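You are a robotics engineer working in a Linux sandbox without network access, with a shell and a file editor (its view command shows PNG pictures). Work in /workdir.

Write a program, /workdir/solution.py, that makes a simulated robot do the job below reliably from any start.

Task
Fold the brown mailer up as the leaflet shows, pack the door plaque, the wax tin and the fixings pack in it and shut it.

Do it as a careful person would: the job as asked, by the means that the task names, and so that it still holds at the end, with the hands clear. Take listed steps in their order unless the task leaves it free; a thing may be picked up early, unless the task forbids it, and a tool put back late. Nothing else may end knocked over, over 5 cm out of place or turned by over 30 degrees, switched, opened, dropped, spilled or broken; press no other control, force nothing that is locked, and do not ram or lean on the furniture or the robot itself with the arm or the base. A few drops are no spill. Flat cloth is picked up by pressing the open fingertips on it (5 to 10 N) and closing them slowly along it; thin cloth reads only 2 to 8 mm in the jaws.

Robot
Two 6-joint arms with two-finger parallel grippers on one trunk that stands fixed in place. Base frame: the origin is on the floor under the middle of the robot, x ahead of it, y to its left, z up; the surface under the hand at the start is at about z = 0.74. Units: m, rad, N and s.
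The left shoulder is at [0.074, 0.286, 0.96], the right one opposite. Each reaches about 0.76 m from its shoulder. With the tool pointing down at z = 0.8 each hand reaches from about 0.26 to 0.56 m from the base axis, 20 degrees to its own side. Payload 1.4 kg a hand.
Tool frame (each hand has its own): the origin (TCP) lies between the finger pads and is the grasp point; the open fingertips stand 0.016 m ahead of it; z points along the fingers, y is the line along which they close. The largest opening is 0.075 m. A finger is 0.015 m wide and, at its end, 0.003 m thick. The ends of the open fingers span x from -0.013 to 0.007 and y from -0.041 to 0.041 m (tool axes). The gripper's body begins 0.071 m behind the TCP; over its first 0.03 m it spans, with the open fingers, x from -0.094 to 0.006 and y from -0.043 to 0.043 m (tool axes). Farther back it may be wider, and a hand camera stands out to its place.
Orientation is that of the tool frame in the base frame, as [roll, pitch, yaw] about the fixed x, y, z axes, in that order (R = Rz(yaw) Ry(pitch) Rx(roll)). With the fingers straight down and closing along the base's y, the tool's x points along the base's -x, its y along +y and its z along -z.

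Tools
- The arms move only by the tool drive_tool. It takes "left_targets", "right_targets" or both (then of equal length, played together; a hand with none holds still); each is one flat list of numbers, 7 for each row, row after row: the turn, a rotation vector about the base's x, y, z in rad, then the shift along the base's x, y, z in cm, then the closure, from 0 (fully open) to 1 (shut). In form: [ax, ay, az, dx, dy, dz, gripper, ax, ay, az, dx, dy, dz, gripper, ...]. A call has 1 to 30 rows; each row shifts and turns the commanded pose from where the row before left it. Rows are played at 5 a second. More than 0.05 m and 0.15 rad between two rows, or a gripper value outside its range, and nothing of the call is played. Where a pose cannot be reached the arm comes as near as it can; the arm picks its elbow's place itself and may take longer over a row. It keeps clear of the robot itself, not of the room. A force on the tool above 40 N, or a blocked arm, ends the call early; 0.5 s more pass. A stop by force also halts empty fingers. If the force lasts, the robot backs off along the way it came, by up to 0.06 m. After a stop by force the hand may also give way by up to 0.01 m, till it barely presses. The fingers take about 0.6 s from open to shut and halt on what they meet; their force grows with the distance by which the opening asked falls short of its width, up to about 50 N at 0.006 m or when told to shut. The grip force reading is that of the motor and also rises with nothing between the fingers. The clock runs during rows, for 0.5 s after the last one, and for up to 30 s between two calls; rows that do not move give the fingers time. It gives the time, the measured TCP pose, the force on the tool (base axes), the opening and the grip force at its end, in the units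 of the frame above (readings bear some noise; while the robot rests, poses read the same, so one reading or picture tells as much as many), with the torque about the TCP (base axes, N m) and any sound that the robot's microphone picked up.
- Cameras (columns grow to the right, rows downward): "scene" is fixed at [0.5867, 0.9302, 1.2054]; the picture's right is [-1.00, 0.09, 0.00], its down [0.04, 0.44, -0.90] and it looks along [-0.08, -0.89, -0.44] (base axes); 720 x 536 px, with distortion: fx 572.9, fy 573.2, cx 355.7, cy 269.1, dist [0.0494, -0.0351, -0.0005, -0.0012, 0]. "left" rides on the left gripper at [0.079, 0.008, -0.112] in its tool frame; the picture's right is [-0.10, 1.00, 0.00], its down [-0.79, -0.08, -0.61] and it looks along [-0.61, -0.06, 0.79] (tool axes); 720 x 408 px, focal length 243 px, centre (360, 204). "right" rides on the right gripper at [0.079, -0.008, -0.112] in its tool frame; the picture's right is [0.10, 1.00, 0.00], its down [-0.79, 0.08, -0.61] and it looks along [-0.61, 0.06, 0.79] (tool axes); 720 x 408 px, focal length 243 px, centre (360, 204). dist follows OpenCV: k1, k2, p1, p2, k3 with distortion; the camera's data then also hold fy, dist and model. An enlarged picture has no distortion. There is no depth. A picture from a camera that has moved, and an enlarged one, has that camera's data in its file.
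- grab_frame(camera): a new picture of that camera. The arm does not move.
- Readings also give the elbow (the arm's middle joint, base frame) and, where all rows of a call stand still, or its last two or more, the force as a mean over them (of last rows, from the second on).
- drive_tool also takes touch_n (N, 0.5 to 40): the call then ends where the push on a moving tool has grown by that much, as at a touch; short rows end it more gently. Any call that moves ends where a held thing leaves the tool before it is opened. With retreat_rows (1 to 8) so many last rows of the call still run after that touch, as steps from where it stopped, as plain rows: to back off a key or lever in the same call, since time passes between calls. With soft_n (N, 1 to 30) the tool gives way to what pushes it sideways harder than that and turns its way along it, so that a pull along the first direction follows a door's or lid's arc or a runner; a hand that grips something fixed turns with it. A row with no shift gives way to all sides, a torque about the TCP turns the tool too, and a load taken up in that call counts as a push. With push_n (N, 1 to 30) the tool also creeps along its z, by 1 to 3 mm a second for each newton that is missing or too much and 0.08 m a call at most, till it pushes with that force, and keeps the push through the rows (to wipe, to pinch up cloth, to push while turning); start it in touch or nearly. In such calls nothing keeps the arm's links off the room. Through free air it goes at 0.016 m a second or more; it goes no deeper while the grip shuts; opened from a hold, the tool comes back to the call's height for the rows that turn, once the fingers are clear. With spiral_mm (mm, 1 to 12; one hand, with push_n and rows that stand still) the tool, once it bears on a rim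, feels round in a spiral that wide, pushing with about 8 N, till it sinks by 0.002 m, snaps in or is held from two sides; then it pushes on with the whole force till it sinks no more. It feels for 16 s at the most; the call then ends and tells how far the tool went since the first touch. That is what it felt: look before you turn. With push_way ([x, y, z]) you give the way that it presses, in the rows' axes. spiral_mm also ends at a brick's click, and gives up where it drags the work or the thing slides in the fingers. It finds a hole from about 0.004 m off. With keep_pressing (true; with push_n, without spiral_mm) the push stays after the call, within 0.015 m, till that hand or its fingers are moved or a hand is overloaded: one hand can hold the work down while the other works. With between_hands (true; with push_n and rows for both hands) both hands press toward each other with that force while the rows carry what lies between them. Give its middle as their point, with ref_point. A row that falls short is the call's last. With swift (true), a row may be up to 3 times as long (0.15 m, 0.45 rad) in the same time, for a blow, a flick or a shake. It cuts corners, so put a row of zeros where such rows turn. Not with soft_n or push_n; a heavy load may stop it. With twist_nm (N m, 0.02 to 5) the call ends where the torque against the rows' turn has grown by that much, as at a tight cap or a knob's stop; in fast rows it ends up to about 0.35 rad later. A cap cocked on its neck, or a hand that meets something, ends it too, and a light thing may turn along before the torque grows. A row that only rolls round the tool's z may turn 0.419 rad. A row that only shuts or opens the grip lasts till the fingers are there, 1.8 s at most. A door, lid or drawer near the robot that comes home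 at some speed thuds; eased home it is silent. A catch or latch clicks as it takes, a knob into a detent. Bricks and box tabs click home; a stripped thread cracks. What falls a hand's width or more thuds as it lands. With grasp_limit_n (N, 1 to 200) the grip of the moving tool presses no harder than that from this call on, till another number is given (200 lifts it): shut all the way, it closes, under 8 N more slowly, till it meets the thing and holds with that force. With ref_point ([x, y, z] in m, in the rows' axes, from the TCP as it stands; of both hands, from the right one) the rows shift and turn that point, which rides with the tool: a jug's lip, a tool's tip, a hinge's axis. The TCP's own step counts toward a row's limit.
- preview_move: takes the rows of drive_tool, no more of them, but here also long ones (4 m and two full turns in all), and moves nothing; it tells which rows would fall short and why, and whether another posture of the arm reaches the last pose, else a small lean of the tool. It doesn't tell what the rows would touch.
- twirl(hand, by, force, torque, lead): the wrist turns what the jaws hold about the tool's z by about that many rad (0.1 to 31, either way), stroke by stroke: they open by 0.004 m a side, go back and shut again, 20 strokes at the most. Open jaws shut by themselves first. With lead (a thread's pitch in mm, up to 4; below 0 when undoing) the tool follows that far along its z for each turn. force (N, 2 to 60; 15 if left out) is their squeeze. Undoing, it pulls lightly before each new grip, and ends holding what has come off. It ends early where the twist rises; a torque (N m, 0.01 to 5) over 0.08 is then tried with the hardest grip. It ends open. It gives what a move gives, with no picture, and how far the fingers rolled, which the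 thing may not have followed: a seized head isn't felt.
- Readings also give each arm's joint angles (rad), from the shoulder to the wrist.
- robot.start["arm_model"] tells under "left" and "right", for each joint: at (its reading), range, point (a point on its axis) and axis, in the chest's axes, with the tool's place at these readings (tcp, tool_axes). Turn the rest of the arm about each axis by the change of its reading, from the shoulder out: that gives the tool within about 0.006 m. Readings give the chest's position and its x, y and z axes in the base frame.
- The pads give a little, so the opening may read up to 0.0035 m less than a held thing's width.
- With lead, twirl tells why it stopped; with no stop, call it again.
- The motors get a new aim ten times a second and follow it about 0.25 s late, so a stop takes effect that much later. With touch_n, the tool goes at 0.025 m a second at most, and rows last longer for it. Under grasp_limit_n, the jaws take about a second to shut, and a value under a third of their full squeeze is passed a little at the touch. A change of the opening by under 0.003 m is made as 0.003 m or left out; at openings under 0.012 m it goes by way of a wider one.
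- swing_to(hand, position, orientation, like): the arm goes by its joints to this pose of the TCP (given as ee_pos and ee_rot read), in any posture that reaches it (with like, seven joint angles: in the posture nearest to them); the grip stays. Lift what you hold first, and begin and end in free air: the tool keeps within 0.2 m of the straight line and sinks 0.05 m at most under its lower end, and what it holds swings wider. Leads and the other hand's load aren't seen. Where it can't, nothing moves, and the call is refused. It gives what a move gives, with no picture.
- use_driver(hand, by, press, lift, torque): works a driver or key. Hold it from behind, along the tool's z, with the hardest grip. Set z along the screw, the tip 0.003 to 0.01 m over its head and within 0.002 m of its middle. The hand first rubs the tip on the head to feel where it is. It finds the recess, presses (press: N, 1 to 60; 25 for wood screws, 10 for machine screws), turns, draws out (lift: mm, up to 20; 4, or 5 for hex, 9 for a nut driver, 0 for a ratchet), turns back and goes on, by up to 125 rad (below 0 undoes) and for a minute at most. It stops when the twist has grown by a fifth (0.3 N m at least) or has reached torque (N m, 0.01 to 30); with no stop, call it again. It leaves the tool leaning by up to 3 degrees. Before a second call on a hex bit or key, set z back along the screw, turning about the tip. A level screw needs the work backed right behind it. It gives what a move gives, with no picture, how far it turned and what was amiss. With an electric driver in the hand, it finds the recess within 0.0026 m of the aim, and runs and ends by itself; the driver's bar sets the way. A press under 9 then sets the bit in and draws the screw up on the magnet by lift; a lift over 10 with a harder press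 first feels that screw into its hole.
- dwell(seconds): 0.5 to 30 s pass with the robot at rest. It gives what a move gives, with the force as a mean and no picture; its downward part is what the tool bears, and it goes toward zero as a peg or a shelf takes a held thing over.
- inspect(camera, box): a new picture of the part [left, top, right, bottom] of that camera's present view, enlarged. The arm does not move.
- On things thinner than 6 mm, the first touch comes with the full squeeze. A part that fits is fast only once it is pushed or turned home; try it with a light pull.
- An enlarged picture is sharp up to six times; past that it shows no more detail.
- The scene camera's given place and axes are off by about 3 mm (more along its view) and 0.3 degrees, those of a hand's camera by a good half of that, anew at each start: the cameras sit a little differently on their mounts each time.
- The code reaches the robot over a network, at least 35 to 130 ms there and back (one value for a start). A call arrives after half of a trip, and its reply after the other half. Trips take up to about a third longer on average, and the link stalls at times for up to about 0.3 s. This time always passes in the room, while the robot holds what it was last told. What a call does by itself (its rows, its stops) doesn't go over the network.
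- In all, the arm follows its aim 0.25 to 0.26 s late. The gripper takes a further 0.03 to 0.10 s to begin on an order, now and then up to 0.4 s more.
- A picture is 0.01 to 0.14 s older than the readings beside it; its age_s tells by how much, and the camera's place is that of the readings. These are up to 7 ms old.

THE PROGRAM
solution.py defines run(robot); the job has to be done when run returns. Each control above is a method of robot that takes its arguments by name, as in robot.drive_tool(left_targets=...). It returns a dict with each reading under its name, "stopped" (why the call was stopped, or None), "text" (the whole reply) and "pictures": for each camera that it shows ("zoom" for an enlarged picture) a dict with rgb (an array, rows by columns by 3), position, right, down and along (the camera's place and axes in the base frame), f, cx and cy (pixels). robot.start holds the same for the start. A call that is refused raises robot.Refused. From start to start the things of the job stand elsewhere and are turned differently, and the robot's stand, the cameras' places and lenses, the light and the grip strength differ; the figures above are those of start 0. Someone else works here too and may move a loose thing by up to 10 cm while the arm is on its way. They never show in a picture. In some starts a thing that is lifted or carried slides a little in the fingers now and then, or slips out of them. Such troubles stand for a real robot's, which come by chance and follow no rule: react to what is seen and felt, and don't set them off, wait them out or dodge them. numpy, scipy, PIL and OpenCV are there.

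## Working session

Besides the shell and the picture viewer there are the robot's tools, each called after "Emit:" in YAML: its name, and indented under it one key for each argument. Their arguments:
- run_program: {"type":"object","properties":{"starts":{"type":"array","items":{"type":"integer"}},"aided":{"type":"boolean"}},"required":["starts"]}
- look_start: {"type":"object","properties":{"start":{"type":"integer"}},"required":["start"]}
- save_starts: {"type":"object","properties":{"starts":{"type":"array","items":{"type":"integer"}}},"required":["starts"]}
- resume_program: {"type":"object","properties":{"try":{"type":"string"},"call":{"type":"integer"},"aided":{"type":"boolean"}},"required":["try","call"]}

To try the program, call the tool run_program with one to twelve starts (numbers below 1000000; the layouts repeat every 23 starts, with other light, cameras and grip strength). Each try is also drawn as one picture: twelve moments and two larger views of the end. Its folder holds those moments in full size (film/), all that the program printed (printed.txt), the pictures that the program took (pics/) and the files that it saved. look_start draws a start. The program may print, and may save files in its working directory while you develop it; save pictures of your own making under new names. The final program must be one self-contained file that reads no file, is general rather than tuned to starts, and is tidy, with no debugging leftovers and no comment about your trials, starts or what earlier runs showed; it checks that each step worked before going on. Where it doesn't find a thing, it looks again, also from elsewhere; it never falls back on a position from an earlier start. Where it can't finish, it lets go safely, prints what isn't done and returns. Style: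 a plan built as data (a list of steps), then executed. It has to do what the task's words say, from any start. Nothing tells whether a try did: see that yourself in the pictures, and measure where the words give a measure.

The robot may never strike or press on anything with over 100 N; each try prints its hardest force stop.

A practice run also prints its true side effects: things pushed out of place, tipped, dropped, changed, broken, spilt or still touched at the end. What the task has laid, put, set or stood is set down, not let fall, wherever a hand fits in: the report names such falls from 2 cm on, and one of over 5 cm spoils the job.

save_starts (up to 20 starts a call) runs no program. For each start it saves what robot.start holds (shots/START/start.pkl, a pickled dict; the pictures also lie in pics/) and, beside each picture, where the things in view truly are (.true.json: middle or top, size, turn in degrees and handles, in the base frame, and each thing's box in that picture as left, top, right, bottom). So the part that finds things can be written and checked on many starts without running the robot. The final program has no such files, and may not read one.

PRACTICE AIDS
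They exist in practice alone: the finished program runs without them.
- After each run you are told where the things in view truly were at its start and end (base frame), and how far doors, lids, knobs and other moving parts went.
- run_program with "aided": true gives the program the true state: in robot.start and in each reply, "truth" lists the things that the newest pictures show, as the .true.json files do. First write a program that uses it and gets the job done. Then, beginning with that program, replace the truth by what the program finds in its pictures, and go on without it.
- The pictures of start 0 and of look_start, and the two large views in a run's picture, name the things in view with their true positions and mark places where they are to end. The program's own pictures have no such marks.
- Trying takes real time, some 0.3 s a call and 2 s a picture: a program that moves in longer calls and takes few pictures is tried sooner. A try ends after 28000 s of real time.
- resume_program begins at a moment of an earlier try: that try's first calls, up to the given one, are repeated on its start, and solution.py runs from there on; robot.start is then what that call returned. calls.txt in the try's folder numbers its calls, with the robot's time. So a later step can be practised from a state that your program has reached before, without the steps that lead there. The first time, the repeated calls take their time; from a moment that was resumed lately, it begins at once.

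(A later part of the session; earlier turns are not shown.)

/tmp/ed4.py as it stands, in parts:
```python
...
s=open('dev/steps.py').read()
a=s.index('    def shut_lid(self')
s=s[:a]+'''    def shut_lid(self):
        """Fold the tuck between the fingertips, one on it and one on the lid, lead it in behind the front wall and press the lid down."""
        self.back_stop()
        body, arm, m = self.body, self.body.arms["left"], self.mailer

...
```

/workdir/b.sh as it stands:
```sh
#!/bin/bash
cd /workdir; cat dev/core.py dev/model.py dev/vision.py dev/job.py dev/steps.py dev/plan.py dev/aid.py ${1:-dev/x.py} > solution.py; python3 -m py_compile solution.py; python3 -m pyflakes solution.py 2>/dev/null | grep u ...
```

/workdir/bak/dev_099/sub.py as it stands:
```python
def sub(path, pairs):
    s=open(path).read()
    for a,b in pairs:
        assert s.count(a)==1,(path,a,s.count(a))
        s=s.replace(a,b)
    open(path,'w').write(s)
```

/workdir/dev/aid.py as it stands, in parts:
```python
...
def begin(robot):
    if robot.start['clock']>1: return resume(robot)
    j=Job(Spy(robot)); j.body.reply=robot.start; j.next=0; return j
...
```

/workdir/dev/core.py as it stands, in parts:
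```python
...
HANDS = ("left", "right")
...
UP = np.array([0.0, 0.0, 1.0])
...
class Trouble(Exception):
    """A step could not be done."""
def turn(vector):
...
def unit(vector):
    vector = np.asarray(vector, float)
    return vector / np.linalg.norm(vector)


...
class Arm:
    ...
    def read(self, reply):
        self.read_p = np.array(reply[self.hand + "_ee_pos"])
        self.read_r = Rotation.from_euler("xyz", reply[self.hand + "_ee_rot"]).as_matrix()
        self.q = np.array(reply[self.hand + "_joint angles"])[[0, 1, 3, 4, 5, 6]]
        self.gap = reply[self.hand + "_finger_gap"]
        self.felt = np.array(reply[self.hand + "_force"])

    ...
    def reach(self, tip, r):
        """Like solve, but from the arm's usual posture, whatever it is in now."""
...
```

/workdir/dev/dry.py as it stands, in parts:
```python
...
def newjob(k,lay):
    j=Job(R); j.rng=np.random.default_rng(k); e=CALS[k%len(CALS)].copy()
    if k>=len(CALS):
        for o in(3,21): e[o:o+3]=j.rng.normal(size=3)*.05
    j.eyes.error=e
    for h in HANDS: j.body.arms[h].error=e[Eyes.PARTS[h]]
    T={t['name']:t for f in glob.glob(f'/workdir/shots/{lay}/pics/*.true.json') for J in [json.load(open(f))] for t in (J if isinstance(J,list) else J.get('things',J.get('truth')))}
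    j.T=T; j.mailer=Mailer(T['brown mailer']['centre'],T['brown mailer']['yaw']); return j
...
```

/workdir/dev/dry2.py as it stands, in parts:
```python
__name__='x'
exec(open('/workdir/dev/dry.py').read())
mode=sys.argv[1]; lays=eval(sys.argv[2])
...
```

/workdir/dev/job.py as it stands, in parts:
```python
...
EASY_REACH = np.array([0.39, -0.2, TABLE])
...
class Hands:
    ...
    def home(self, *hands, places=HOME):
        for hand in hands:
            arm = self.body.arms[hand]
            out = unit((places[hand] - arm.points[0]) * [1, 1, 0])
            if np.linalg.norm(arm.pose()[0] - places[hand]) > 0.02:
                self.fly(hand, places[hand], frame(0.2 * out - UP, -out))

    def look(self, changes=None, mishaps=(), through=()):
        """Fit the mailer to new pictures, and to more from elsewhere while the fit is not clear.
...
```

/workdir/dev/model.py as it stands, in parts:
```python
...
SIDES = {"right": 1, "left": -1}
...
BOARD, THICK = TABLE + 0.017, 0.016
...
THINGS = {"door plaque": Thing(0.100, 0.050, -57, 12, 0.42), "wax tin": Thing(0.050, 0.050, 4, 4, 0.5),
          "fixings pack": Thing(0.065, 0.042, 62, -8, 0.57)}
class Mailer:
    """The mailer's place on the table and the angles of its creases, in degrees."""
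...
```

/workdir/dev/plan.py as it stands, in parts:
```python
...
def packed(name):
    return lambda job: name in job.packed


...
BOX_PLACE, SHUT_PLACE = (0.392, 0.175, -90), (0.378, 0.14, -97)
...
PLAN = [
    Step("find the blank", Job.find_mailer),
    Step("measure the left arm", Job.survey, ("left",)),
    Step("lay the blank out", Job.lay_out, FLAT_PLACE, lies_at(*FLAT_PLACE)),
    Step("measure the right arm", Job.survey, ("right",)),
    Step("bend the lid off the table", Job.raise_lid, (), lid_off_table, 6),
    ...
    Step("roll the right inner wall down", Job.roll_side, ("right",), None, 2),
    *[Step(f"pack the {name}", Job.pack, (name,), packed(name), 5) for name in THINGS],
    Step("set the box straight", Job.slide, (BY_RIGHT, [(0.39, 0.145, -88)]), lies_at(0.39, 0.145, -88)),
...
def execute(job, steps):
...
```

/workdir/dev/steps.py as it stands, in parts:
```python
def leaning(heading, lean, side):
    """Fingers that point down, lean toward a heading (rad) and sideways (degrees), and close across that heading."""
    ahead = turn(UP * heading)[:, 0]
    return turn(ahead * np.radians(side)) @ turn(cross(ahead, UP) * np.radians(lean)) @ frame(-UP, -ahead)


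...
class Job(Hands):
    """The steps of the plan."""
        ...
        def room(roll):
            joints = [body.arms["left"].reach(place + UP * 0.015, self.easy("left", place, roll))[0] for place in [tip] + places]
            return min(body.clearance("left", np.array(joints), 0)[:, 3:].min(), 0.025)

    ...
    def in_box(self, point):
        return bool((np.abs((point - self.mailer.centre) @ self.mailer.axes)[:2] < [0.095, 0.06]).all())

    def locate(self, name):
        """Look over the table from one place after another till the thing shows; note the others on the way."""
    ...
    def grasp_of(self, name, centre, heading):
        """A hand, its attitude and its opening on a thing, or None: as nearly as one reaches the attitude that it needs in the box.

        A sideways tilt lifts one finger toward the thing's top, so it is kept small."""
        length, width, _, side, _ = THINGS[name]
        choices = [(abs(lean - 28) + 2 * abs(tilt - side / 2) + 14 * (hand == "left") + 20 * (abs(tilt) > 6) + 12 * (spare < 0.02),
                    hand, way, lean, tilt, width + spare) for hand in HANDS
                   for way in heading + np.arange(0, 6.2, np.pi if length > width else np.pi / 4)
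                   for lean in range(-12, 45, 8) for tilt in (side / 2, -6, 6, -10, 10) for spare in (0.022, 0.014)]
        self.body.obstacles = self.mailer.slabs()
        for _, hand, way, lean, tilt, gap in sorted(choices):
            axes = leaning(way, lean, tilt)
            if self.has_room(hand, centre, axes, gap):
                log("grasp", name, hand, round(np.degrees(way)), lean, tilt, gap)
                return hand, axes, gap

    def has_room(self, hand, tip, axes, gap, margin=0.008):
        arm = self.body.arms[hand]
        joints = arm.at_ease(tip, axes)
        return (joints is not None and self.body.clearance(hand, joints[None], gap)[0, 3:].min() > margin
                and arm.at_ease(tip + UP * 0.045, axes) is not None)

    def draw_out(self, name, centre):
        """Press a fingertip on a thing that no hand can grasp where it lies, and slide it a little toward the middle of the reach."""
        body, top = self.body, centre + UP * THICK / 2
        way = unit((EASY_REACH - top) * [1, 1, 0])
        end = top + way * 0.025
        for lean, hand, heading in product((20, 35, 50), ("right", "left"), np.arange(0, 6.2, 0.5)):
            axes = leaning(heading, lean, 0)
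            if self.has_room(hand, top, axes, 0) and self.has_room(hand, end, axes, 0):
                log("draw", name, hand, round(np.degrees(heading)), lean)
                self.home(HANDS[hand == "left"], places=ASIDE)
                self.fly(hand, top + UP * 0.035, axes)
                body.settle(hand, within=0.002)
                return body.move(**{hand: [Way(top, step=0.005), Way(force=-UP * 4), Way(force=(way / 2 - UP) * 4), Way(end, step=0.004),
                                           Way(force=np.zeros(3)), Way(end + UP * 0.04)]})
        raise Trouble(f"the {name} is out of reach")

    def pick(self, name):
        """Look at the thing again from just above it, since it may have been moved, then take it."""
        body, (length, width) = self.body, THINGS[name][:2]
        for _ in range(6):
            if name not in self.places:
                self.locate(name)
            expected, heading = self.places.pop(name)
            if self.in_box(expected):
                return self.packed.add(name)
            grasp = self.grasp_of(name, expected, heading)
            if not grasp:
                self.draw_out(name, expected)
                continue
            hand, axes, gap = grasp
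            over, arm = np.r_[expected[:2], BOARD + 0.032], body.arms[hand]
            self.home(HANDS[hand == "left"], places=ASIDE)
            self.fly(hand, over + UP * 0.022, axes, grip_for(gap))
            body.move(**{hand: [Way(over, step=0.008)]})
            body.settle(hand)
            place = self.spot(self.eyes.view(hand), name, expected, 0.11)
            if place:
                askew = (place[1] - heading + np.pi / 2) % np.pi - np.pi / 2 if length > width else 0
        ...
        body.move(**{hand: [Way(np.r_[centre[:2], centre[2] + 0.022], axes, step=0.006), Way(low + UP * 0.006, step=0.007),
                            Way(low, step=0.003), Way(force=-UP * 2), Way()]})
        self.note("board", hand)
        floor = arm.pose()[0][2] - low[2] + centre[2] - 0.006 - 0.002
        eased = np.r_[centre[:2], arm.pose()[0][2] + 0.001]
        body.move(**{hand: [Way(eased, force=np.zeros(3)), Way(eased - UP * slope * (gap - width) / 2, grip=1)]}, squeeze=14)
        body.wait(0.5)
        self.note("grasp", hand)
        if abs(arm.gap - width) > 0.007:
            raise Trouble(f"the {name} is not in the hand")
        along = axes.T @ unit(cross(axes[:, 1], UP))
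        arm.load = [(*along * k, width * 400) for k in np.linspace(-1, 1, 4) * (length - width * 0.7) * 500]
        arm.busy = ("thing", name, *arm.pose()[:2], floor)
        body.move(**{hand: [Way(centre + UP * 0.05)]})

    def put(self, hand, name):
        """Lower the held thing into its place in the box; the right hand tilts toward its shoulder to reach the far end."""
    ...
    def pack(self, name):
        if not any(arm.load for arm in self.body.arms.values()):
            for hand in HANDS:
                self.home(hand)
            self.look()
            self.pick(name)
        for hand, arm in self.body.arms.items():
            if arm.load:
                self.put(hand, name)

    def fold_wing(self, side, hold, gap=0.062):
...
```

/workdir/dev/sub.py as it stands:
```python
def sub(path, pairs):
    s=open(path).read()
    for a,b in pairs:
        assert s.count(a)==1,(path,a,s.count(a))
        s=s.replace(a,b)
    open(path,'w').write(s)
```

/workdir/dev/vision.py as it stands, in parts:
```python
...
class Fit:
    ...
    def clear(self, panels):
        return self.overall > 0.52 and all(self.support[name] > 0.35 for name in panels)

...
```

```bash
cd /workdir && cat > /tmp/ed.py <<'EOF'
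import sys; sys.path.insert(0,'/workdir/dev')
from sub import sub
sub('/workdir/dev/steps.py',[
('''            if self.has_room(hand, centre, axes, gap):
''','''            if not self.in_the_way(name, centre, axes[:, 1] * gap / 2) and self.has_room(hand, centre, axes, gap):
'''),
('''    def has_room(self, hand''','''    def in_the_way(self, name, centre, across):
        """The places of the other things on which a finger would come down, this far to either side of centre."""
        found = []
        for other, (middle, heading) in self.places.items():
            length, width = THINGS[other][:2]
            out = np.abs((centre + [across, -across] - middle) @ turn(UP * heading))[:, :2] - [(length - width) / 2, 0]
            if other != name and np.linalg.norm(np.maximum(out, 0), axis=1).min() < width / 2 + 0.006:
                found.append(middle)
        return found

    def has_room(self, hand'''),
('''    def draw_out(self, name, centre):
        """Press a fingertip on a thing that no hand can grasp where it lies, and slide it a little toward the middle of the reach."""
        body, top = self.body, centre + UP * THICK / 2
        way = unit((EASY_REACH - top) * [1, 1, 0])
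''','''    def draw_out(self, name, centre, heading):
        """Press a fingertip on a thing that no hand can grasp, and slide it from its neighbour or toward the middle of the reach."""
        body, top = self.body, centre + UP * THICK / 2
        beside = self.in_the_way(name, centre, turn(UP * heading)[:, 1] * (THINGS[name].width / 2 + 0.007))
        way = unit((top - beside[0] if beside else EASY_REACH - top) * [1, 1, 0])
'''),
('''        for lean, hand, heading in product((20, 35, 50), ("right", "left"), np.arange(0, 6.2, 0.5)):
            axes = leaning(heading, lean, 0)
''','''        for hand, lean, toward in product(("right", "left"), (20, 35, 50), np.arange(0, 6.2, 0.5)):
            axes = leaning(toward, lean, 0)
'''),
('round(np.degrees(heading)), lean)','round(np.degrees(toward)), lean)'),
('''        """Look at the thing again from just above it, since it may have been moved, then take it."""
''','''        """Look at the thing again from just above it, since it may have been moved, then take it.

        Where no hand can get at it, another thing is taken first to make room."""
'''),
('''            expected, heading = self.places.pop(name)
            if self.in_box(expected):
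                return self.packed.add(name)
            grasp = self.grasp_of(name, expected, heading)
            if not grasp:
                self.draw_out(name, expected)
                continue
''','''            grasp = self.grasp_of(name, *self.places[name])
            if not grasp and not self.in_box(self.places[name][0]):
                for other, place in self.places.items():
                    if other != name and self.grasp_of(other, *place):
                        return self.pick(other)
            expected, heading = self.places.pop(name)
            if self.in_box(expected):
                return self.packed.add(name)
            if not grasp:
                self.draw_out(name, expected, heading)
                continue
'''),
('''        if abs(arm.gap - width) > 0.007:
            raise Trouble(f"the {name} is not in the hand")
''','''        if abs(arm.gap - width) > 0.007:
            self.places.clear()
            raise Trouble(f"the {name} is not in the hand")
'''),
('''        if not any(arm.load for arm in self.body.arms.values()):
''','''        if name not in self.packed and not any(arm.load for arm in self.body.arms.values()):
'''),
('''                self.put(hand, name)
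''','''                self.put(hand, arm.busy[1])
''')])
sub('/workdir/dev/plan.py',[('packed(name), 5)','packed(name), 7)')])
EOF
python3 /tmp/ed.py; sed -n '/def locate/,/centre, axes = place/p' dev/steps.py; sed -n 30,37p dev/model.py
```

```text
    def locate(self, name):
        """Look over the table from one place after another till the thing shows; note the others on the way."""
        for hand, pose in OVER_THINGS[self.attempt:] + OVER_THINGS[:self.attempt]:
            self.home(HANDS[hand == "left"], places=ASIDE)
            self.look_from(hand, pose)
            view = self.eyes.view(hand)
            for other in THINGS:
                if other not in self.packed and other not in self.places:
                    place = self.spot(view, other, np.array([0.4, -0.1, 0]), 0.36)
                    if place:
                        self.places[other] = place
            if name in self.places:
                return
        raise Trouble(f"the {name} is not to be seen")

    def grasp_of(self, name, centre, heading):
        """A hand, its attitude and its opening on a thing, or None: as nearly as one reaches the attitude that it needs in the box.

        A sideways tilt lifts one finger toward the thing's top, so it is kept small."""
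        length, width, _, side, _ = THINGS[name]
        choices = [(abs(lean - 28) + 2 * abs(tilt - side / 2) + 14 * (hand == "left") + 20 * (abs(tilt) > 6) + 12 * (spare < 0.02),
                    hand, way, lean, tilt, width + spare) for hand in HANDS
                   for way in heading + np.arange(0, 6.2, np.pi if length > width else np.pi / 4)
                   for lean in range(-12, 45, 8) for tilt in (side / 2, -6, 6, -10, 10) for spare in (0.022, 0.014)]
        self.body.obstacles = self.mailer.slabs()
        for _, hand, way, lean, tilt, gap in sorted(choices):
            axes = leaning(way, lean, tilt)
            if not self.in_the_way(name, centre, axes[:, 1] * gap / 2) and self.has_room(hand, centre, axes, gap):
                log("grasp", name, hand, round(np.degrees(way)), lean, tilt, gap)
                return hand, axes, gap

    def in_the_way(self, name, centre, across):
        """The places of the other things on which a finger would come down, this far to either side of centre."""
        found = []
        for other, (middle, heading) in self.places.items():
            length, width = THINGS[other][:2]
            out = np.abs((centre + [across, -across] - middle) @ turn(UP * heading))[:, :2] - [(length - width) / 2, 0]
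            if other != name and np.linalg.norm(np.maximum(out, 0), axis=1).min() < width / 2 + 0.006:
                found.append(middle)
        return found

    def has_room(self, hand, tip, axes, gap, margin=0.008):
        arm = self.body.arms[hand]
        joints = arm.at_ease(tip, axes)
        return (joints is not None and self.body.clearance(hand, joints[None], gap)[0, 3:].min() > margin
                and arm.at_ease(tip + UP * 0.045, axes) is not None)

    def draw_out(self, name, centre, heading):
        """Press a fingertip on a thing that no hand can grasp, and slide it from its neighbour or toward the middle of the reach."""
        body, top = self.body, centre + UP * THICK / 2
        beside = self.in_the_way(name, centre, turn(UP * heading)[:, 1] * (THINGS[name].width / 2 + 0.007))
        way = unit((top - beside[0] if beside else EASY_REACH - top) * [1, 1, 0])
        end = top + way * 0.025
        for hand, lean, toward in product(("right", "left"), (20, 35, 50), np.arange(0, 6.2, 0.5)):
            axes = leaning(toward, lean, 0)
            if self.has_room(hand, top, axes, 0) and self.has_room(hand, end, axes, 0):
                log("draw", name, hand, round(np.degrees(toward)), lean)
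                self.home(HANDS[hand == "left"], places=ASIDE)
                self.fly(hand, top + UP * 0.035, axes)
                body.settle(hand, within=0.002)
                return body.move(**{hand: [Way(top, step=0.005), Way(force=-UP * 4), Way(force=(way / 2 - UP) * 4), Way(end, step=0.004),
                                           Way(force=np.zeros(3)), Way(end + UP * 0.04)]})
        raise Trouble(f"the {name} is out of reach")

    def pick(self, name):
        """Look at the thing again from just above it, since it may have been moved, then take it.

        Where no hand can get at it, another thing is taken first to make room."""
        body, (length, width) = self.body, THINGS[name][:2]
        for _ in range(6):
            if name not in self.places:
                self.locate(name)
            grasp = self.grasp_of(name, *self.places[name])
            if not grasp and not self.in_box(self.places[name][0]):
                for other, place in self.places.items():
                    if other != name and self.grasp_of(other, *place):
                        return self.pick(other)
            expected, heading = self.places.pop(name)
            if self.in_box(expected):
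                return self.packed.add(name)
            if not grasp:
                self.draw_out(name, expected, heading)
                continue
            hand, axes, gap = grasp
            over, arm = np.r_[expected[:2], BOARD + 0.032], body.arms[hand]
            self.home(HANDS[hand == "left"], places=ASIDE)
            self.fly(hand, over + UP * 0.022, axes, grip_for(gap))
            body.move(**{hand: [Way(over, step=0.008)]})
            body.settle(hand)
            place = self.spot(self.eyes.view(hand), name, expected, 0.11)
            if place:
                askew = (place[1] - heading + np.pi / 2) % np.pi - np.pi / 2 if length > width else 0
                moved = np.linalg.norm(place[0] - expected)
                if abs(askew) < 0.15 and (moved < 0.005 or moved < 0.015 and self.has_room(hand, place[0], axes, gap, 0.003)):
                    break
                self.places[name] = place
            body.move(**{hand: [Way(over + UP * 0.025)]})
        else:
            raise Trouble(f"the {name} does not stay put")
        centre, axes = place[0], turn(UP * askew) @ axes
        PANELS[f"{side} {name}"] = (parent, (sign, 0), crease, [(sign * u, v) for u, v in outline[::sign]])
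HALF_CARD = 1.5
BOARD, THICK = TABLE + 0.017, 0.016
# Length and width (m), the place along the mailer (mm), the hand's sideways lean there, and the score that counts as seen.
Thing = namedtuple("Thing", "length width place lean plain")
THINGS = {"door plaque": Thing(0.100, 0.050, -57, 12, 0.42), "wax tin": Thing(0.050, 0.050, 4, 4, 0.5),
          "fixings pack": Thing(0.065, 0.042, 62, -8, 0.57)}
```

```bash
cd /workdir && cat > dev/e15.py <<'EOF'
_g=Job.grasp_of
def _forced(j,name,c,h):
    return None if name=='door plaque' and c[0]<0.242 and c[1]>-0.15 else _g(j,name,c,h)
Job.grasp_of=_forced
def run(robot):
    j=begin(robot)
    j.home(*HANDS); j.look(); j.locate('door plaque')
    if j.places['door plaque'][0][1]<-0.15: j.draw_out('door plaque',*j.places.pop('door plaque'))
    execute(j,[s for s in PLAN[j.next:] if s.action==Job.pack])
EOF
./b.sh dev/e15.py
```

```text
(no output)
```

Emit:
resume_program:
  try: "101_start306"
  call: 416
  aided: true

```text
start 306: the program ran to its end; ended at 1023 s after 116 calls; force stops 0; side effects: none; picture: runs/103_start306/film.png
truly, at the start (base frame, m): brown mailer middle [0.293, 0.131, 0.741], turned -103.0 degrees; door plaque middle [0.227, -0.204, 0.765], turned -93.0 degrees; brown mailer inside top [0.297, 0.131, 0.743], turned -103.0 degrees; wax tin middle [0.306, -0.212, 0.765], turned -96.0 degrees; fixings pack middle [0.386, -0.22, 0.765], turned -101.0 degrees; brown mailer back wall middle [0.394, 0.108, 0.741], turned to -0.0 degrees (shut 90.0, open 0.0); brown mailer front wall middle [0.193, 0.155, 0.741], turned to 0.0 degrees (shut 90.0, open 0.0); brown mailer right outer wall middle [0.26, -0.01, 0.741], turned to 0.0 degrees (shut 90.0, open 0.0); brown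 mailer left outer wall middle [0.326, 0.273, 0.741], turned to 0.0 degrees (shut 90.0, open 0.0); brown mailer right back ear middle [0.362, -0.023, 0.741], turned to 0.0 degrees (shut 90.0, open 0.0); brown mailer left back ear middle [0.423, 0.24, 0.741], turned to 0.0 degrees (shut 90.0, open 0.0); order board middle [0.306, -0.212, 0.748], turned -96.0 degrees; brown mailer right front ear middle [0.163, 0.023, 0.741], turned to -0.0 degrees (shut 90.0, open 0.0); brown mailer lid middle [0.492, 0.085, 0.741], turned to 0.0 degrees (shut 90.0, open 0.0); brown mailer left front ear middle [0.225, 0.286, 0.741], turned to -0.0 degrees (shut 90.0, open 0.0); brown mailer right wall top middle [0.251, -0.049, 0.741], turned to 0.0 degrees (shut 90.0, open 0.0)
truly, at the end (base frame, m): brown mailer middle [0.391, 0.17, 0.741], turned -90.0 degrees; door plaque middle [0.397, 0.23, 0.751], turned 180.0 degrees; brown mailer inside top [0.395, 0.17, 0.743], turned -90.0 degrees; wax tin middle [0.397, 0.169, 0.751], turned -97.0 degrees; fixings pack middle [0.405, 0.107, 0.751], turned 179.0 degrees; brown mailer right wall top middle [0.391, 0.065, 0.815], turned to 83.2 degrees (shut 90.0, open 0.0); brown mailer right inner wall middle [0.391, 0.069, 0.779], turned to 96.2 degrees (shut 90.0, open 0.0); brown mailer right outer wall middle [0.391, 0.062, 0.778], turned to 89.7 degrees (shut 90.0, open 0.0); brown mailer right front ear middle [0.354, 0.065, 0.777], turned to 89.6 degrees (shut 90.0, open 0.0); brown mailer lid middle [0.459, 0.17, 0.879], turned to 0.2 degrees (shut 90.0, open 0.0); brown mailer right back ear middle [0.428, 0.065, 0.777], turned to 89.6 degrees (shut 90.0, open 0.0); brown mailer right lid wing middle [0.459, 0.045, 0.88],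 turned to 0.0 degrees (shut 90.0, open 0.0); brown mailer front wall middle [0.324, 0.17, 0.778], turned to 89.1 degrees (shut 90.0, open 0.0); brown mailer back wall middle [0.458, 0.17, 0.778], turned to 89.1 degrees (shut 90.0, open 0.0); brown mailer tuck flap middle [0.46, 0.17, 0.977], turned to 0.1 degrees (shut 90.0, open 0.0); brown mailer left wall top middle [0.391, 0.275, 0.815], turned to 81.4 degrees (shut 90.0, open 0.0)
truly, parts that move: brown mailer back wall turns from 90 (shut) to 0 (open) degrees: -0 at the start, -0 to 89.1 on the way, 89.1 at the end; brown mailer front wall turns from 90 (shut) to 0 (open) degrees: 0 at the start, 0 to 89.1 on the way, 89.1 at the end; brown mailer right outer wall turns from 90 (shut) to 0 (open) degrees: 0 at the start, 0 to 89.7 on the way, 89.7 at the end; brown mailer left outer wall turns from 90 (shut) to 0 (open) degrees: 0 at the start, 0 to 89.7 on the way, 89.7 at the end; brown mailer right back ear turns from 90 (shut) to 0 (open) degrees: 0 at the start, 0 to 89.6 on the way, 89.6 at the end; brown mailer left back ear turns from 90 (shut) to 0 (open) degrees: 0 at the start, 0 to 89.6 on the way, 89.6 at the end; brown mailer right front ear turns from 90 (shut) to 0 (open) degrees: -0 at the start, -0 to 89.6 on the way, 89.6 at the end; brown mailer lid turns from 90 (shut) to 0 (open) degrees: 0 at the start, 0 to 0.3 on the way, 0.2 at the end
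The mailer is folded, packed and shut.
```

Emit:
resume_program:
  try: "101_start42"
  call: 407
  aided: true

```text
start 42: the program ran to its end; ended at 1117 s after 200 calls; force stops 0; side effects: none; picture: runs/104_start42/film.png
truly, at the start (base frame, m): brown mailer middle [0.319, 0.259, 0.741], turned -91.0 degrees; door plaque middle [0.225, -0.096, 0.765], turned -77.0 degrees; brown mailer inside top [0.323, 0.259, 0.743], turned -91.0 degrees; wax tin middle [0.304, -0.082, 0.765], turned -80.0 degrees; fixings pack middle [0.382, -0.067, 0.765], turned -85.0 degrees; order board middle [0.304, -0.082, 0.748], turned -80.0 degrees; brown mailer right inner wall middle [0.314, 0.035, 0.741], turned to 0.0 degrees (shut 90.0, open 0.0); brown mailer back wall middle [0.422, 0.257, 0.741], turned to -0.0 degrees (shut 90.0, open 0.0); brown mailer front wall middle [0.216, 0.261, 0.741], turned to 0.0 degrees (shut 90.0, open 0.0); brown mailer right wall top middle [0.315, 0.074, 0.741], turned to 0.0 degrees (shut 90.0, open 0.0); brown mailer left outer wall middle [0.322, 0.404, 0.741], turned to 0.0 degrees (shut 90.0, open 0.0); brown mailer left back ear middle [0.423, 0.392, 0.741], turned to 0.0 degrees (shut 90.0, open 0.0); brown mailer right outer wall middle [0.316, 0.114, 0.741], turned to 0.0 degrees (shut 90.0, open 0.0); brown mailer left front ear middle [0.22, 0.396, 0.741], turned to -0.0 degrees (shut 90.0, open 0.0); brown mailer left wall top middle [0.323, 0.444, 0.741], turned to 0.0 degrees (shut 90.0, open 0.0); brown mailer right back ear middle [0.418, 0.122, 0.741], turned to 0.0 degrees (shut 90.0, open 0.0)
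truly, at the end (base frame, m): brown mailer middle [0.39, 0.172, 0.741], turned -89.0 degrees; door plaque middle [0.205, -0.091, 0.765], turned -79.0 degrees; brown mailer inside top [0.394, 0.172, 0.743], turned -89.0 degrees; wax tin middle [0.398, 0.168, 0.751], turned -169.0 degrees; fixings pack middle [0.405, 0.11, 0.751], turned -180.0 degrees; brown mailer left lid wing middle [0.455, 0.298, 0.88], turned to 0.0 degrees (shut 90.0, open 0.0); order board middle [0.304, -0.082, 0.748], turned -80.0 degrees; brown mailer left wall top middle [0.387, 0.277, 0.815], turned to 80.3 degrees (shut 90.0, open 0.0); brown mailer left outer wall middle [0.387, 0.28, 0.778], turned to 89.7 degrees (shut 90.0, open 0.0); brown mailer left inner wall middle [0.388, 0.273, 0.78], turned to 99.1 degrees (shut 90.0, open 0.0); brown mailer left back ear middle [0.424, 0.278, 0.777], turned to 89.6 degrees (shut 90.0, open 0.0); brown mailer right lid wing middle [0.461, 0.049, 0.88], turned to 0.0 degrees (shut 90.0, open 0.0); brown mailer right wall top middle [0.393, 0.067, 0.815], turned to 81.4 degrees (shut 90.0, open 0.0); brown mailer tuck flap middle [0.458, 0.174, 0.977], turned to 0.3 degrees (shut 90.0, open 0.0); brown mailer right front ear middle [0.356, 0.066, 0.777], turned to 89.6 degrees (shut 90.0, open 0.0); blue t-shirt middle [0.56, -0.407, 0.751], its own corners (two of the hem, then the upper outer ends) [[0.515, -0.25, 0.749], [0.607, -0.249, 0.75], [0.66, -0.352, 0.75], [0.459, -0.352, 0.75]], the middle of its top edge [0.56, -0.224, 0.742], 29% lying open
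truly, parts that move: brown mailer right inner wall turns from 90 (shut) to 0 (open) degrees: 0 at the start, 0 to 110.9 on the way, 98 at the end; brown mailer back wall turns from 90 (shut) to 0 (open) degrees: -0 at the start, -0 to 147.2 on the way, 89.1 at the end; brown mailer front wall turns from 90 (shut) to 0 (open) degrees: 0 at the start, 0 to 125.4 on the way, 89 at the end; brown mailer right wall top turns from 90 (shut) to 0 (open) degrees: 0 at the start, 0 to 98.2 on the way, 81.4 at the end; brown mailer left outer wall turns from 90 (shut) to 0 (open) degrees: 0 at the start, 0 to 90.3 on the way, 89.7 at the end; brown mailer left back ear turns from 90 (shut) to 0 (open) degrees: 0 at the start, -27.9 to 140.3 on the way, 89.6 at the end; brown mailer right outer wall turns from 90 (shut) to 0 (open) degrees: 0 at the start, 0 to 90 on the way, 89.7 at the end; brown mailer left front ear turns from 90 (shut) to 0 (open) degrees: -0 at the start, -0 to 142.4 on the way, 89.6 at the end
Trouble while trying to pack the door plaque: the door plaque is out of reach
Trouble while trying to pack the door plaque: the door plaque is out of reach
Trouble while trying to pack the door plaque: the door plaque is out of reach
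Trouble while trying to pack the door plaque: the door plaque is out of reach
Trouble while trying to pack the door plaque: the door plaque is out of reach
Not done: pack the door plaque; pack the wax tin; pack the fixings pack
```

```bash
cd /workdir && grep -v "^   see\|^   !\|^      " runs/103_start306/log.txt | sed 's/|.*|//' | cut -c1-110 | head -24; echo; grep -v "^   see\|^      " runs/104_start42/log.txt | sed 's/|.*|//' | cut -c1-130 | sed -n '14,50p'
```

```text
FROM 101_start306/state416.pkl
   thing#428 door plaque 0.66 [235,-203,765] err [8,1,0] 0
   thing#428 wax tin 0.96 [307,-211,765] err [1,1,0] -84
   thing#428 fixings pack 0.76 [387,-220,765] err [1,0,0] 3
draw door plaque left 258 20
== pack the door plaque 
   thing#446 door plaque 0.66 [255,-203,765] err [8,2,0] 0
grasp wax tin right 0 4 2.0 0.07200000000000001
grasp wax tin right 0 4 2.0 0.07200000000000001
   thing#454 wax tin 0.99 [306,-210,765] err [0,2,0] -84
#455 t892 board R[386,-83,19] e[0,-2,0] F[0,0,4] gap72.4/0N  392,174,-90.8  
#457 t894 grasp R[386,-83,19] e[0,-2,-1] F[0,0,2] gap48.8/14N  392,174,-90.8  
extra 0
#460 t904 over R[6,-1,104] e[4,-4,-8] F[1,0,1] gap48.8/13N  392,174,-90.8  
overhang 0.98 3.2
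#466 t911 down R[5,2,6] e[3,2,1] F[3,-2,6] gap48.6/14N  392,174,-90.8  
   thing#468 wax tin 0.96 [401,168,751] err [4,1,0] -82
#468 t915 free R[-1,0,97] e[-1,-3,-3] F[-3,1,0] gap57.8/0N  392,173,-91.0  
== pack the door plaque 1
grasp door plaque left 267 36 6.0 0.07200000000000001
   thing#484 door plaque 0.66 [245,-198,765] err [-2,7,0] 0
grasp door plaque right 87 4 6.0 0.07200000000000001
   thing#496 door plaque 0.86 [246,-201,765] err [-1,4,0] 0
#497 t967 board R[377,-144,22] e[1,-2,0] F[0,1,4] gap71.6/0N  392,173,-90.8  

#443 t813 down R[6,7,5] e[4,-1,-1] F[1,-1,7] gap48.6/15N  391,176,-89.5  
   thing#445 wax tin 0.98 [404,168,751] err [5,1,0] -11
#445 t816 free R[1,5,99] e[0,-1,-1] F[-3,2,0] gap57.6/0N  391,175,-89.5  
== pack the door plaque 1
grasp fixings pack right 97 28 -4.0 0.064
grasp fixings pack right 97 28 -4.0 0.064
   thing#458 fixings pack 0.81 [384,-69,765] err [2,-2,0] 1
#459 t834 board R[245,-13,21] e[1,-1,1] F[0,0,4] gap63.9/0N  391,175,-89.0  
#461 t836 grasp R[245,-12,21] e[2,-1,0] F[0,0,0] gap41.7/10N  391,175,-89.0  
extra 0
#464 t844 over R[63,4,110] e[2,-2,-2] F[3,-2,-1] gap41.7/10N  391,175,-89.0  
overhang 0.74 -4.4
#470 t851 down R[61,12,8] e[1,1,3] F[-1,1,8] gap41.7/10N  391,174,-89.5  
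   thing#472 fixings pack 0.88 [408,109,751] err [3,-1,0] 0
#472 t854 free R[57,7,98] e[-1,0,-2] F[-3,2,1] gap49.8/0N  390,172,-89.0  
== pack the door plaque 2
TROUBLE the door plaque is out of reach
== pack the door plaque 3
   thing#488 door plaque 0.58 [226,-95,765] err [1,1,0] 1
draw door plaque left 229 50
   thing#499 door plaque 0.57 [220,-94,765] err [0,0,0] 0
draw door plaque left 229 50
   thing#514 door plaque 0.59 [221,-94,765] err [1,0,0] 0
draw door plaque left 229 50
   thing#528 door plaque 0.58 [217,-90,765] err [2,3,0] 1
draw door plaque left 229 50
   thing#541 door plaque 0.64 [211,-91,765] err [0,1,0] 1
draw door plaque left 229 50
   thing#556 door plaque 0.62 [207,-90,765] err [2,1,0] 0
TROUBLE the door plaque is out of reach
== pack the door plaque 4
   thing#571 door plaque 0.36 [208,-90,765] err [3,1,0] 0
   thing#576 door plaque 0.63 [203,-89,765] err [-2,2,0] 0
TROUBLE the door plaque is out of reach
== pack the door plaque 5
   thing#589 door plaque 0.65 [203,-88,765] err [-2,3,0] 0
TROUBLE the door plaque is out of reach
```

```bash
cd /workdir && cat > /tmp/ed.py <<'EOF'
import sys; sys.path.insert(0,'/workdir/dev')
from sub import sub
sub('/workdir/dev/steps.py',[
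('''        for hand, lean, toward in product(("right", "left"), (20, 35, 50), np.arange(0, 6.2, 0.5)):
            axes = leaning(toward, lean, 0)
''','''        for tilt, lean, hand, toward in product((0, 12, -12, 24, -24), (20, 5, 32), ("right", "left"), np.arange(0, 6.2, 0.5)):
            axes = leaning(toward, lean, tilt)
'''),
('round(np.degrees(toward)), lean)','round(np.degrees(toward)), lean, tilt)')])
EOF
python3 /tmp/ed.py; cat > dev/g3.py <<'EOF'
__name__='x'
exec(open('/workdir/dev/dry.py').read())
class Found(Exception): pass
def log(*a):
    if a[0]=='draw': raise Found(f'{a[2][0]}{a[3]}/{a[4]}/{a[5]}')
k=int(sys.argv[1]); j=newjob(k,0); CUR[:]='',{}
j.known=dict(j.known,front=88,back=88,**{f'{s} {p}':v for s in SIDES for p,v in(('outer',89),('top',81),('inner',99),('front ear',90),('back ear',90))})
j.mailer=Mailer(BOX_PLACE[:2],BOX_PLACE[2],j.known)
for x in (0.2,0.215,0.23,0.6,0.64):
    out=[]
    for y in (-0.05,-0.1,-0.2,-0.3,-0.4):
        c=np.array([x,y,0.765]); t=time.time()
        if j.grasp_of('door plaque',c,np.pi/2): out.append('ok'); continue
        try: j.draw_out('door plaque',c,np.pi/2)
        except Found as f: out.append(str(f))
        except Trouble: out.append(f'XX{time.time()-t:.0f}s')
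    print(k,x,*out,flush=True)
EOF
python3 dev/g3.py 19 > /tmp/a & python3 dev/g3.py 3; wait; cat /tmp/a
```

```text
3 0.2 l0/5/0 l0/5/0 l0/5/-12 r86/32/24 r29/5/24
3 0.215 r0/5/0 r0/5/0 l0/5/-12 r86/20/24 r57/20/24
3 0.23 ok ok ok ok ok
3 0.6 ok ok ok ok ok
3 0.64 r0/32/12 r0/32/0 r0/32/0 r0/32/0 r0/32/0
19 0.2 r0/5/0 r0/5/0 r86/20/24 r115/20/24 r29/5/24
19 0.215 r0/5/0 r0/5/0 r86/5/12 r86/20/24 r29/20/24
19 0.23 ok ok ok ok ok
19 0.6 ok ok ok ok ok
19 0.64 r315/20/24 r29/32/0 r0/32/0 r0/32/0 r0/32/0
```

```bash
cd /workdir && ./b.sh dev/e15.py
```

```text
(no output)
```

Emit:
resume_program:
  try: "101_start42"
  call: 407
  aided: true

```text
start 42: the program ran to its end; ended at 929 s after 117 calls; force stops 0; side effects: none; picture: runs/105_start42/film.png
truly, at the start (base frame, m): brown mailer middle [0.319, 0.259, 0.741], turned -91.0 degrees; door plaque middle [0.225, -0.096, 0.765], turned -77.0 degrees; brown mailer inside top [0.323, 0.259, 0.743], turned -91.0 degrees; wax tin middle [0.304, -0.082, 0.765], turned -80.0 degrees; fixings pack middle [0.382, -0.067, 0.765], turned -85.0 degrees; order board middle [0.304, -0.082, 0.748], turned -80.0 degrees; brown mailer right inner wall middle [0.314, 0.035, 0.741], turned to 0.0 degrees (shut 90.0, open 0.0); brown mailer back wall middle [0.422, 0.257, 0.741], turned to -0.0 degrees (shut 90.0, open 0.0); brown mailer front wall middle [0.216, 0.261, 0.741], turned to 0.0 degrees (shut 90.0, open 0.0); brown mailer right wall top middle [0.315, 0.074, 0.741], turned to 0.0 degrees (shut 90.0, open 0.0); brown mailer left outer wall middle [0.322, 0.404, 0.741], turned to 0.0 degrees (shut 90.0, open 0.0); brown mailer left back ear middle [0.423, 0.392, 0.741], turned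 to 0.0 degrees (shut 90.0, open 0.0); brown mailer right outer wall middle [0.316, 0.114, 0.741], turned to 0.0 degrees (shut 90.0, open 0.0); brown mailer left front ear middle [0.22, 0.396, 0.741], turned to -0.0 degrees (shut 90.0, open 0.0); brown mailer left wall top middle [0.323, 0.444, 0.741], turned to 0.0 degrees (shut 90.0, open 0.0); brown mailer right back ear middle [0.418, 0.122, 0.741], turned to 0.0 degrees (shut 90.0, open 0.0)
truly, at the end (base frame, m): brown mailer middle [0.39, 0.172, 0.741], turned -89.0 degrees; door plaque middle [0.397, 0.23, 0.751], turned -179.0 degrees; brown mailer inside top [0.394, 0.172, 0.743], turned -89.0 degrees; wax tin middle [0.399, 0.168, 0.751], turned -168.0 degrees; fixings pack middle [0.406, 0.11, 0.751], turned -180.0 degrees; brown mailer left wall top middle [0.387, 0.277, 0.815], turned to 80.3 degrees (shut 90.0, open 0.0); brown mailer left inner wall middle [0.388, 0.274, 0.78], turned to 99.1 degrees (shut 90.0, open 0.0); brown mailer left outer wall middle [0.387, 0.281, 0.778], turned to 89.7 degrees (shut 90.0, open 0.0); brown mailer left front ear middle [0.351, 0.276, 0.777], turned to 89.6 degrees (shut 90.0, open 0.0); brown mailer left back ear middle [0.424, 0.278, 0.777], turned to 89.6 degrees (shut 90.0, open 0.0); brown mailer lid middle [0.458, 0.174, 0.879], turned to 0.9 degrees (shut 90.0, open 0.0); brown mailer front wall middle [0.323, 0.171, 0.778], turned to 89.1 degrees (shut 90.0, open 0.0); brown mailer left lid wing middle [0.455, 0.298, 0.88], turned to 0.0 degrees (shut 90.0, open 0.0); brown mailer back wall middle [0.457, 0.174, 0.778], turned to 89.1 degrees (shut 90.0, open 0.0); brown mailer right wall top middle [0.392, 0.067, 0.815], turned to 81.4 degrees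 (shut 90.0, open 0.0); brown mailer tuck flap middle [0.457, 0.174, 0.977], turned to 0.3 degrees (shut 90.0, open 0.0)
truly, parts that move: brown mailer right inner wall turns from 90 (shut) to 0 (open) degrees: 0 at the start, 0 to 98.5 on the way, 98 at the end; brown mailer back wall turns from 90 (shut) to 0 (open) degrees: -0 at the start, -0 to 89.1 on the way, 89.1 at the end; brown mailer front wall turns from 90 (shut) to 0 (open) degrees: 0 at the start, 0 to 89.1 on the way, 89.1 at the end; brown mailer right wall top turns from 90 (shut) to 0 (open) degrees: 0 at the start, 0 to 82 on the way, 81.4 at the end; brown mailer left outer wall turns from 90 (shut) to 0 (open) degrees: 0 at the start, 0 to 90 on the way, 89.7 at the end; brown mailer left back ear turns from 90 (shut) to 0 (open) degrees: 0 at the start, 0 to 89.6 on the way, 89.6 at the end; brown mailer right outer wall turns from 90 (shut) to 0 (open) degrees: 0 at the start, 0 to 89.7 on the way, 89.7 at the end; brown mailer left front ear turns from 90 (shut) to 0 (open) degrees: -0 at the start, -0 to 89.6 on the way, 89.6 at the end
Trouble while trying to pack the door plaque: the door plaque is out of reach
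The mailer is folded, packed and shut.
```

```bash
cd /workdir && grep -v "^   see\|^      " runs/105_start42/log.txt | sed 's/|.*|//' | cut -c1-130 | sed -n '/plaque 2/,$p'
```

```text
== pack the door plaque 2
TROUBLE the door plaque is out of reach
== pack the door plaque 3
   thing#485 door plaque 0.55 [220,-96,765] err [-5,0,0] 0
draw door plaque right 0 5 0
   thing#494 door plaque 0.58 [232,-101,765] err [-5,0,0] 0
draw door plaque right 0 5 0
   thing#502 door plaque 0.58 [243,-107,765] err [-5,-1,0] 0
grasp door plaque right 105 28 6.0 0.07200000000000001
   thing#509 door plaque 0.77 [250,-103,765] err [2,3,0] 0
#510 t907 board R[273,-149,23] e[1,-3,2] F[1,-1,7] gap71.7/0N  390,173,-88.7  
#512 t910 grasp R[272,-147,24] e[-1,-1,0] F[0,-1,1] gap50.1/12N  390,173,-88.7  
extra 4
#515 t917 over R[-57,4,108] e[1,-2,-4] F[3,-2,-1] gap50.1/12N  390,173,-89.0  
overhang 0.58 -4.5
#522 t926 down R[-58,11,11] e[1,0,6] F[0,-1,10] gap50.4/13N  390,172,-88.7  
   thing#524 door plaque 0.63 [407,231,751] err [10,1,0] 0
#524 t929 free R[-57,3,92] e[1,-3,-8] F[-4,2,-1] gap58.5/0N  390,172,-89.0  
SAVED 524
== pack the wax tin 
SAVED 524
== pack the fixings pack 
SAVED 524
```

```bash
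cd /workdir && python3 dev/final.py && cp solution.py bak/final_106.py && rm -rf bak/dev_106 && cp -r dev bak/dev_106 && diff bak/final_099.py solution.py | grep -c '^[<>]'; grep -n "log(\|pickle\|note(\|open(" solution.py; head -30 solution.py
```

```text
unused ['_', '__init__', 'run']
undefined []
local unused axes {'angle'}
1827 lines; longest 140 ; >150: 0
101
544:    logs, bleached = np.log(rgb + 8), np.clip((rgb - 240) / 12, 0, 1)
"""Fold the brown mailer, pack the door plaque, the wax tin and the fixings pack in it, and shut it.

PLAN, at the end of this file, lists the steps, each with the test that it has to pass. Before it come, in this order:
the arms (kinematics, friction, ways through free air), the mailer as panels and creases, the cameras (which fit that
model to the pictures and so also measure the arms' errors), what the steps share, and the steps themselves.
"""
import copy
import re
from collections import namedtuple
from contextlib import suppress
from itertools import product
from types import SimpleNamespace

import cv2
import numpy as np
from scipy.linalg import block_diag
from scipy.spatial.distance import cdist
from scipy.spatial.transform import Rotation

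HANDS = ("left", "right")
TABLE = 0.74
UP = np.array([0.0, 0.0, 1.0])
OPEN = 0.075
TIP = np.array([-0.002, 0.0, 0.016])
STIFFNESS = np.array([80.0, 80.0, 80.0, 10.0, 10.0, 10.0])
FRICTION = np.array([0.0045, 0.007, 0.007, 0.009, 0.012, 0.0105])
FRICTION_PER_NM = np.array([0.001, 0.0013, 0.0013, 0.008, 0.008, 0.008])
FLEX = np.array([0.0, 0.0005, 0.001, 0.007, 0.007, 0.0])
LEVERS = np.array([0.55, 0.55, 0.45, 0.27, 0.21, 0.1])
HAND_BALLS = ([(x, y, -92, 15) for x in (-80, -55, -30, -5) for y in (-28, 0, 28)] +
```

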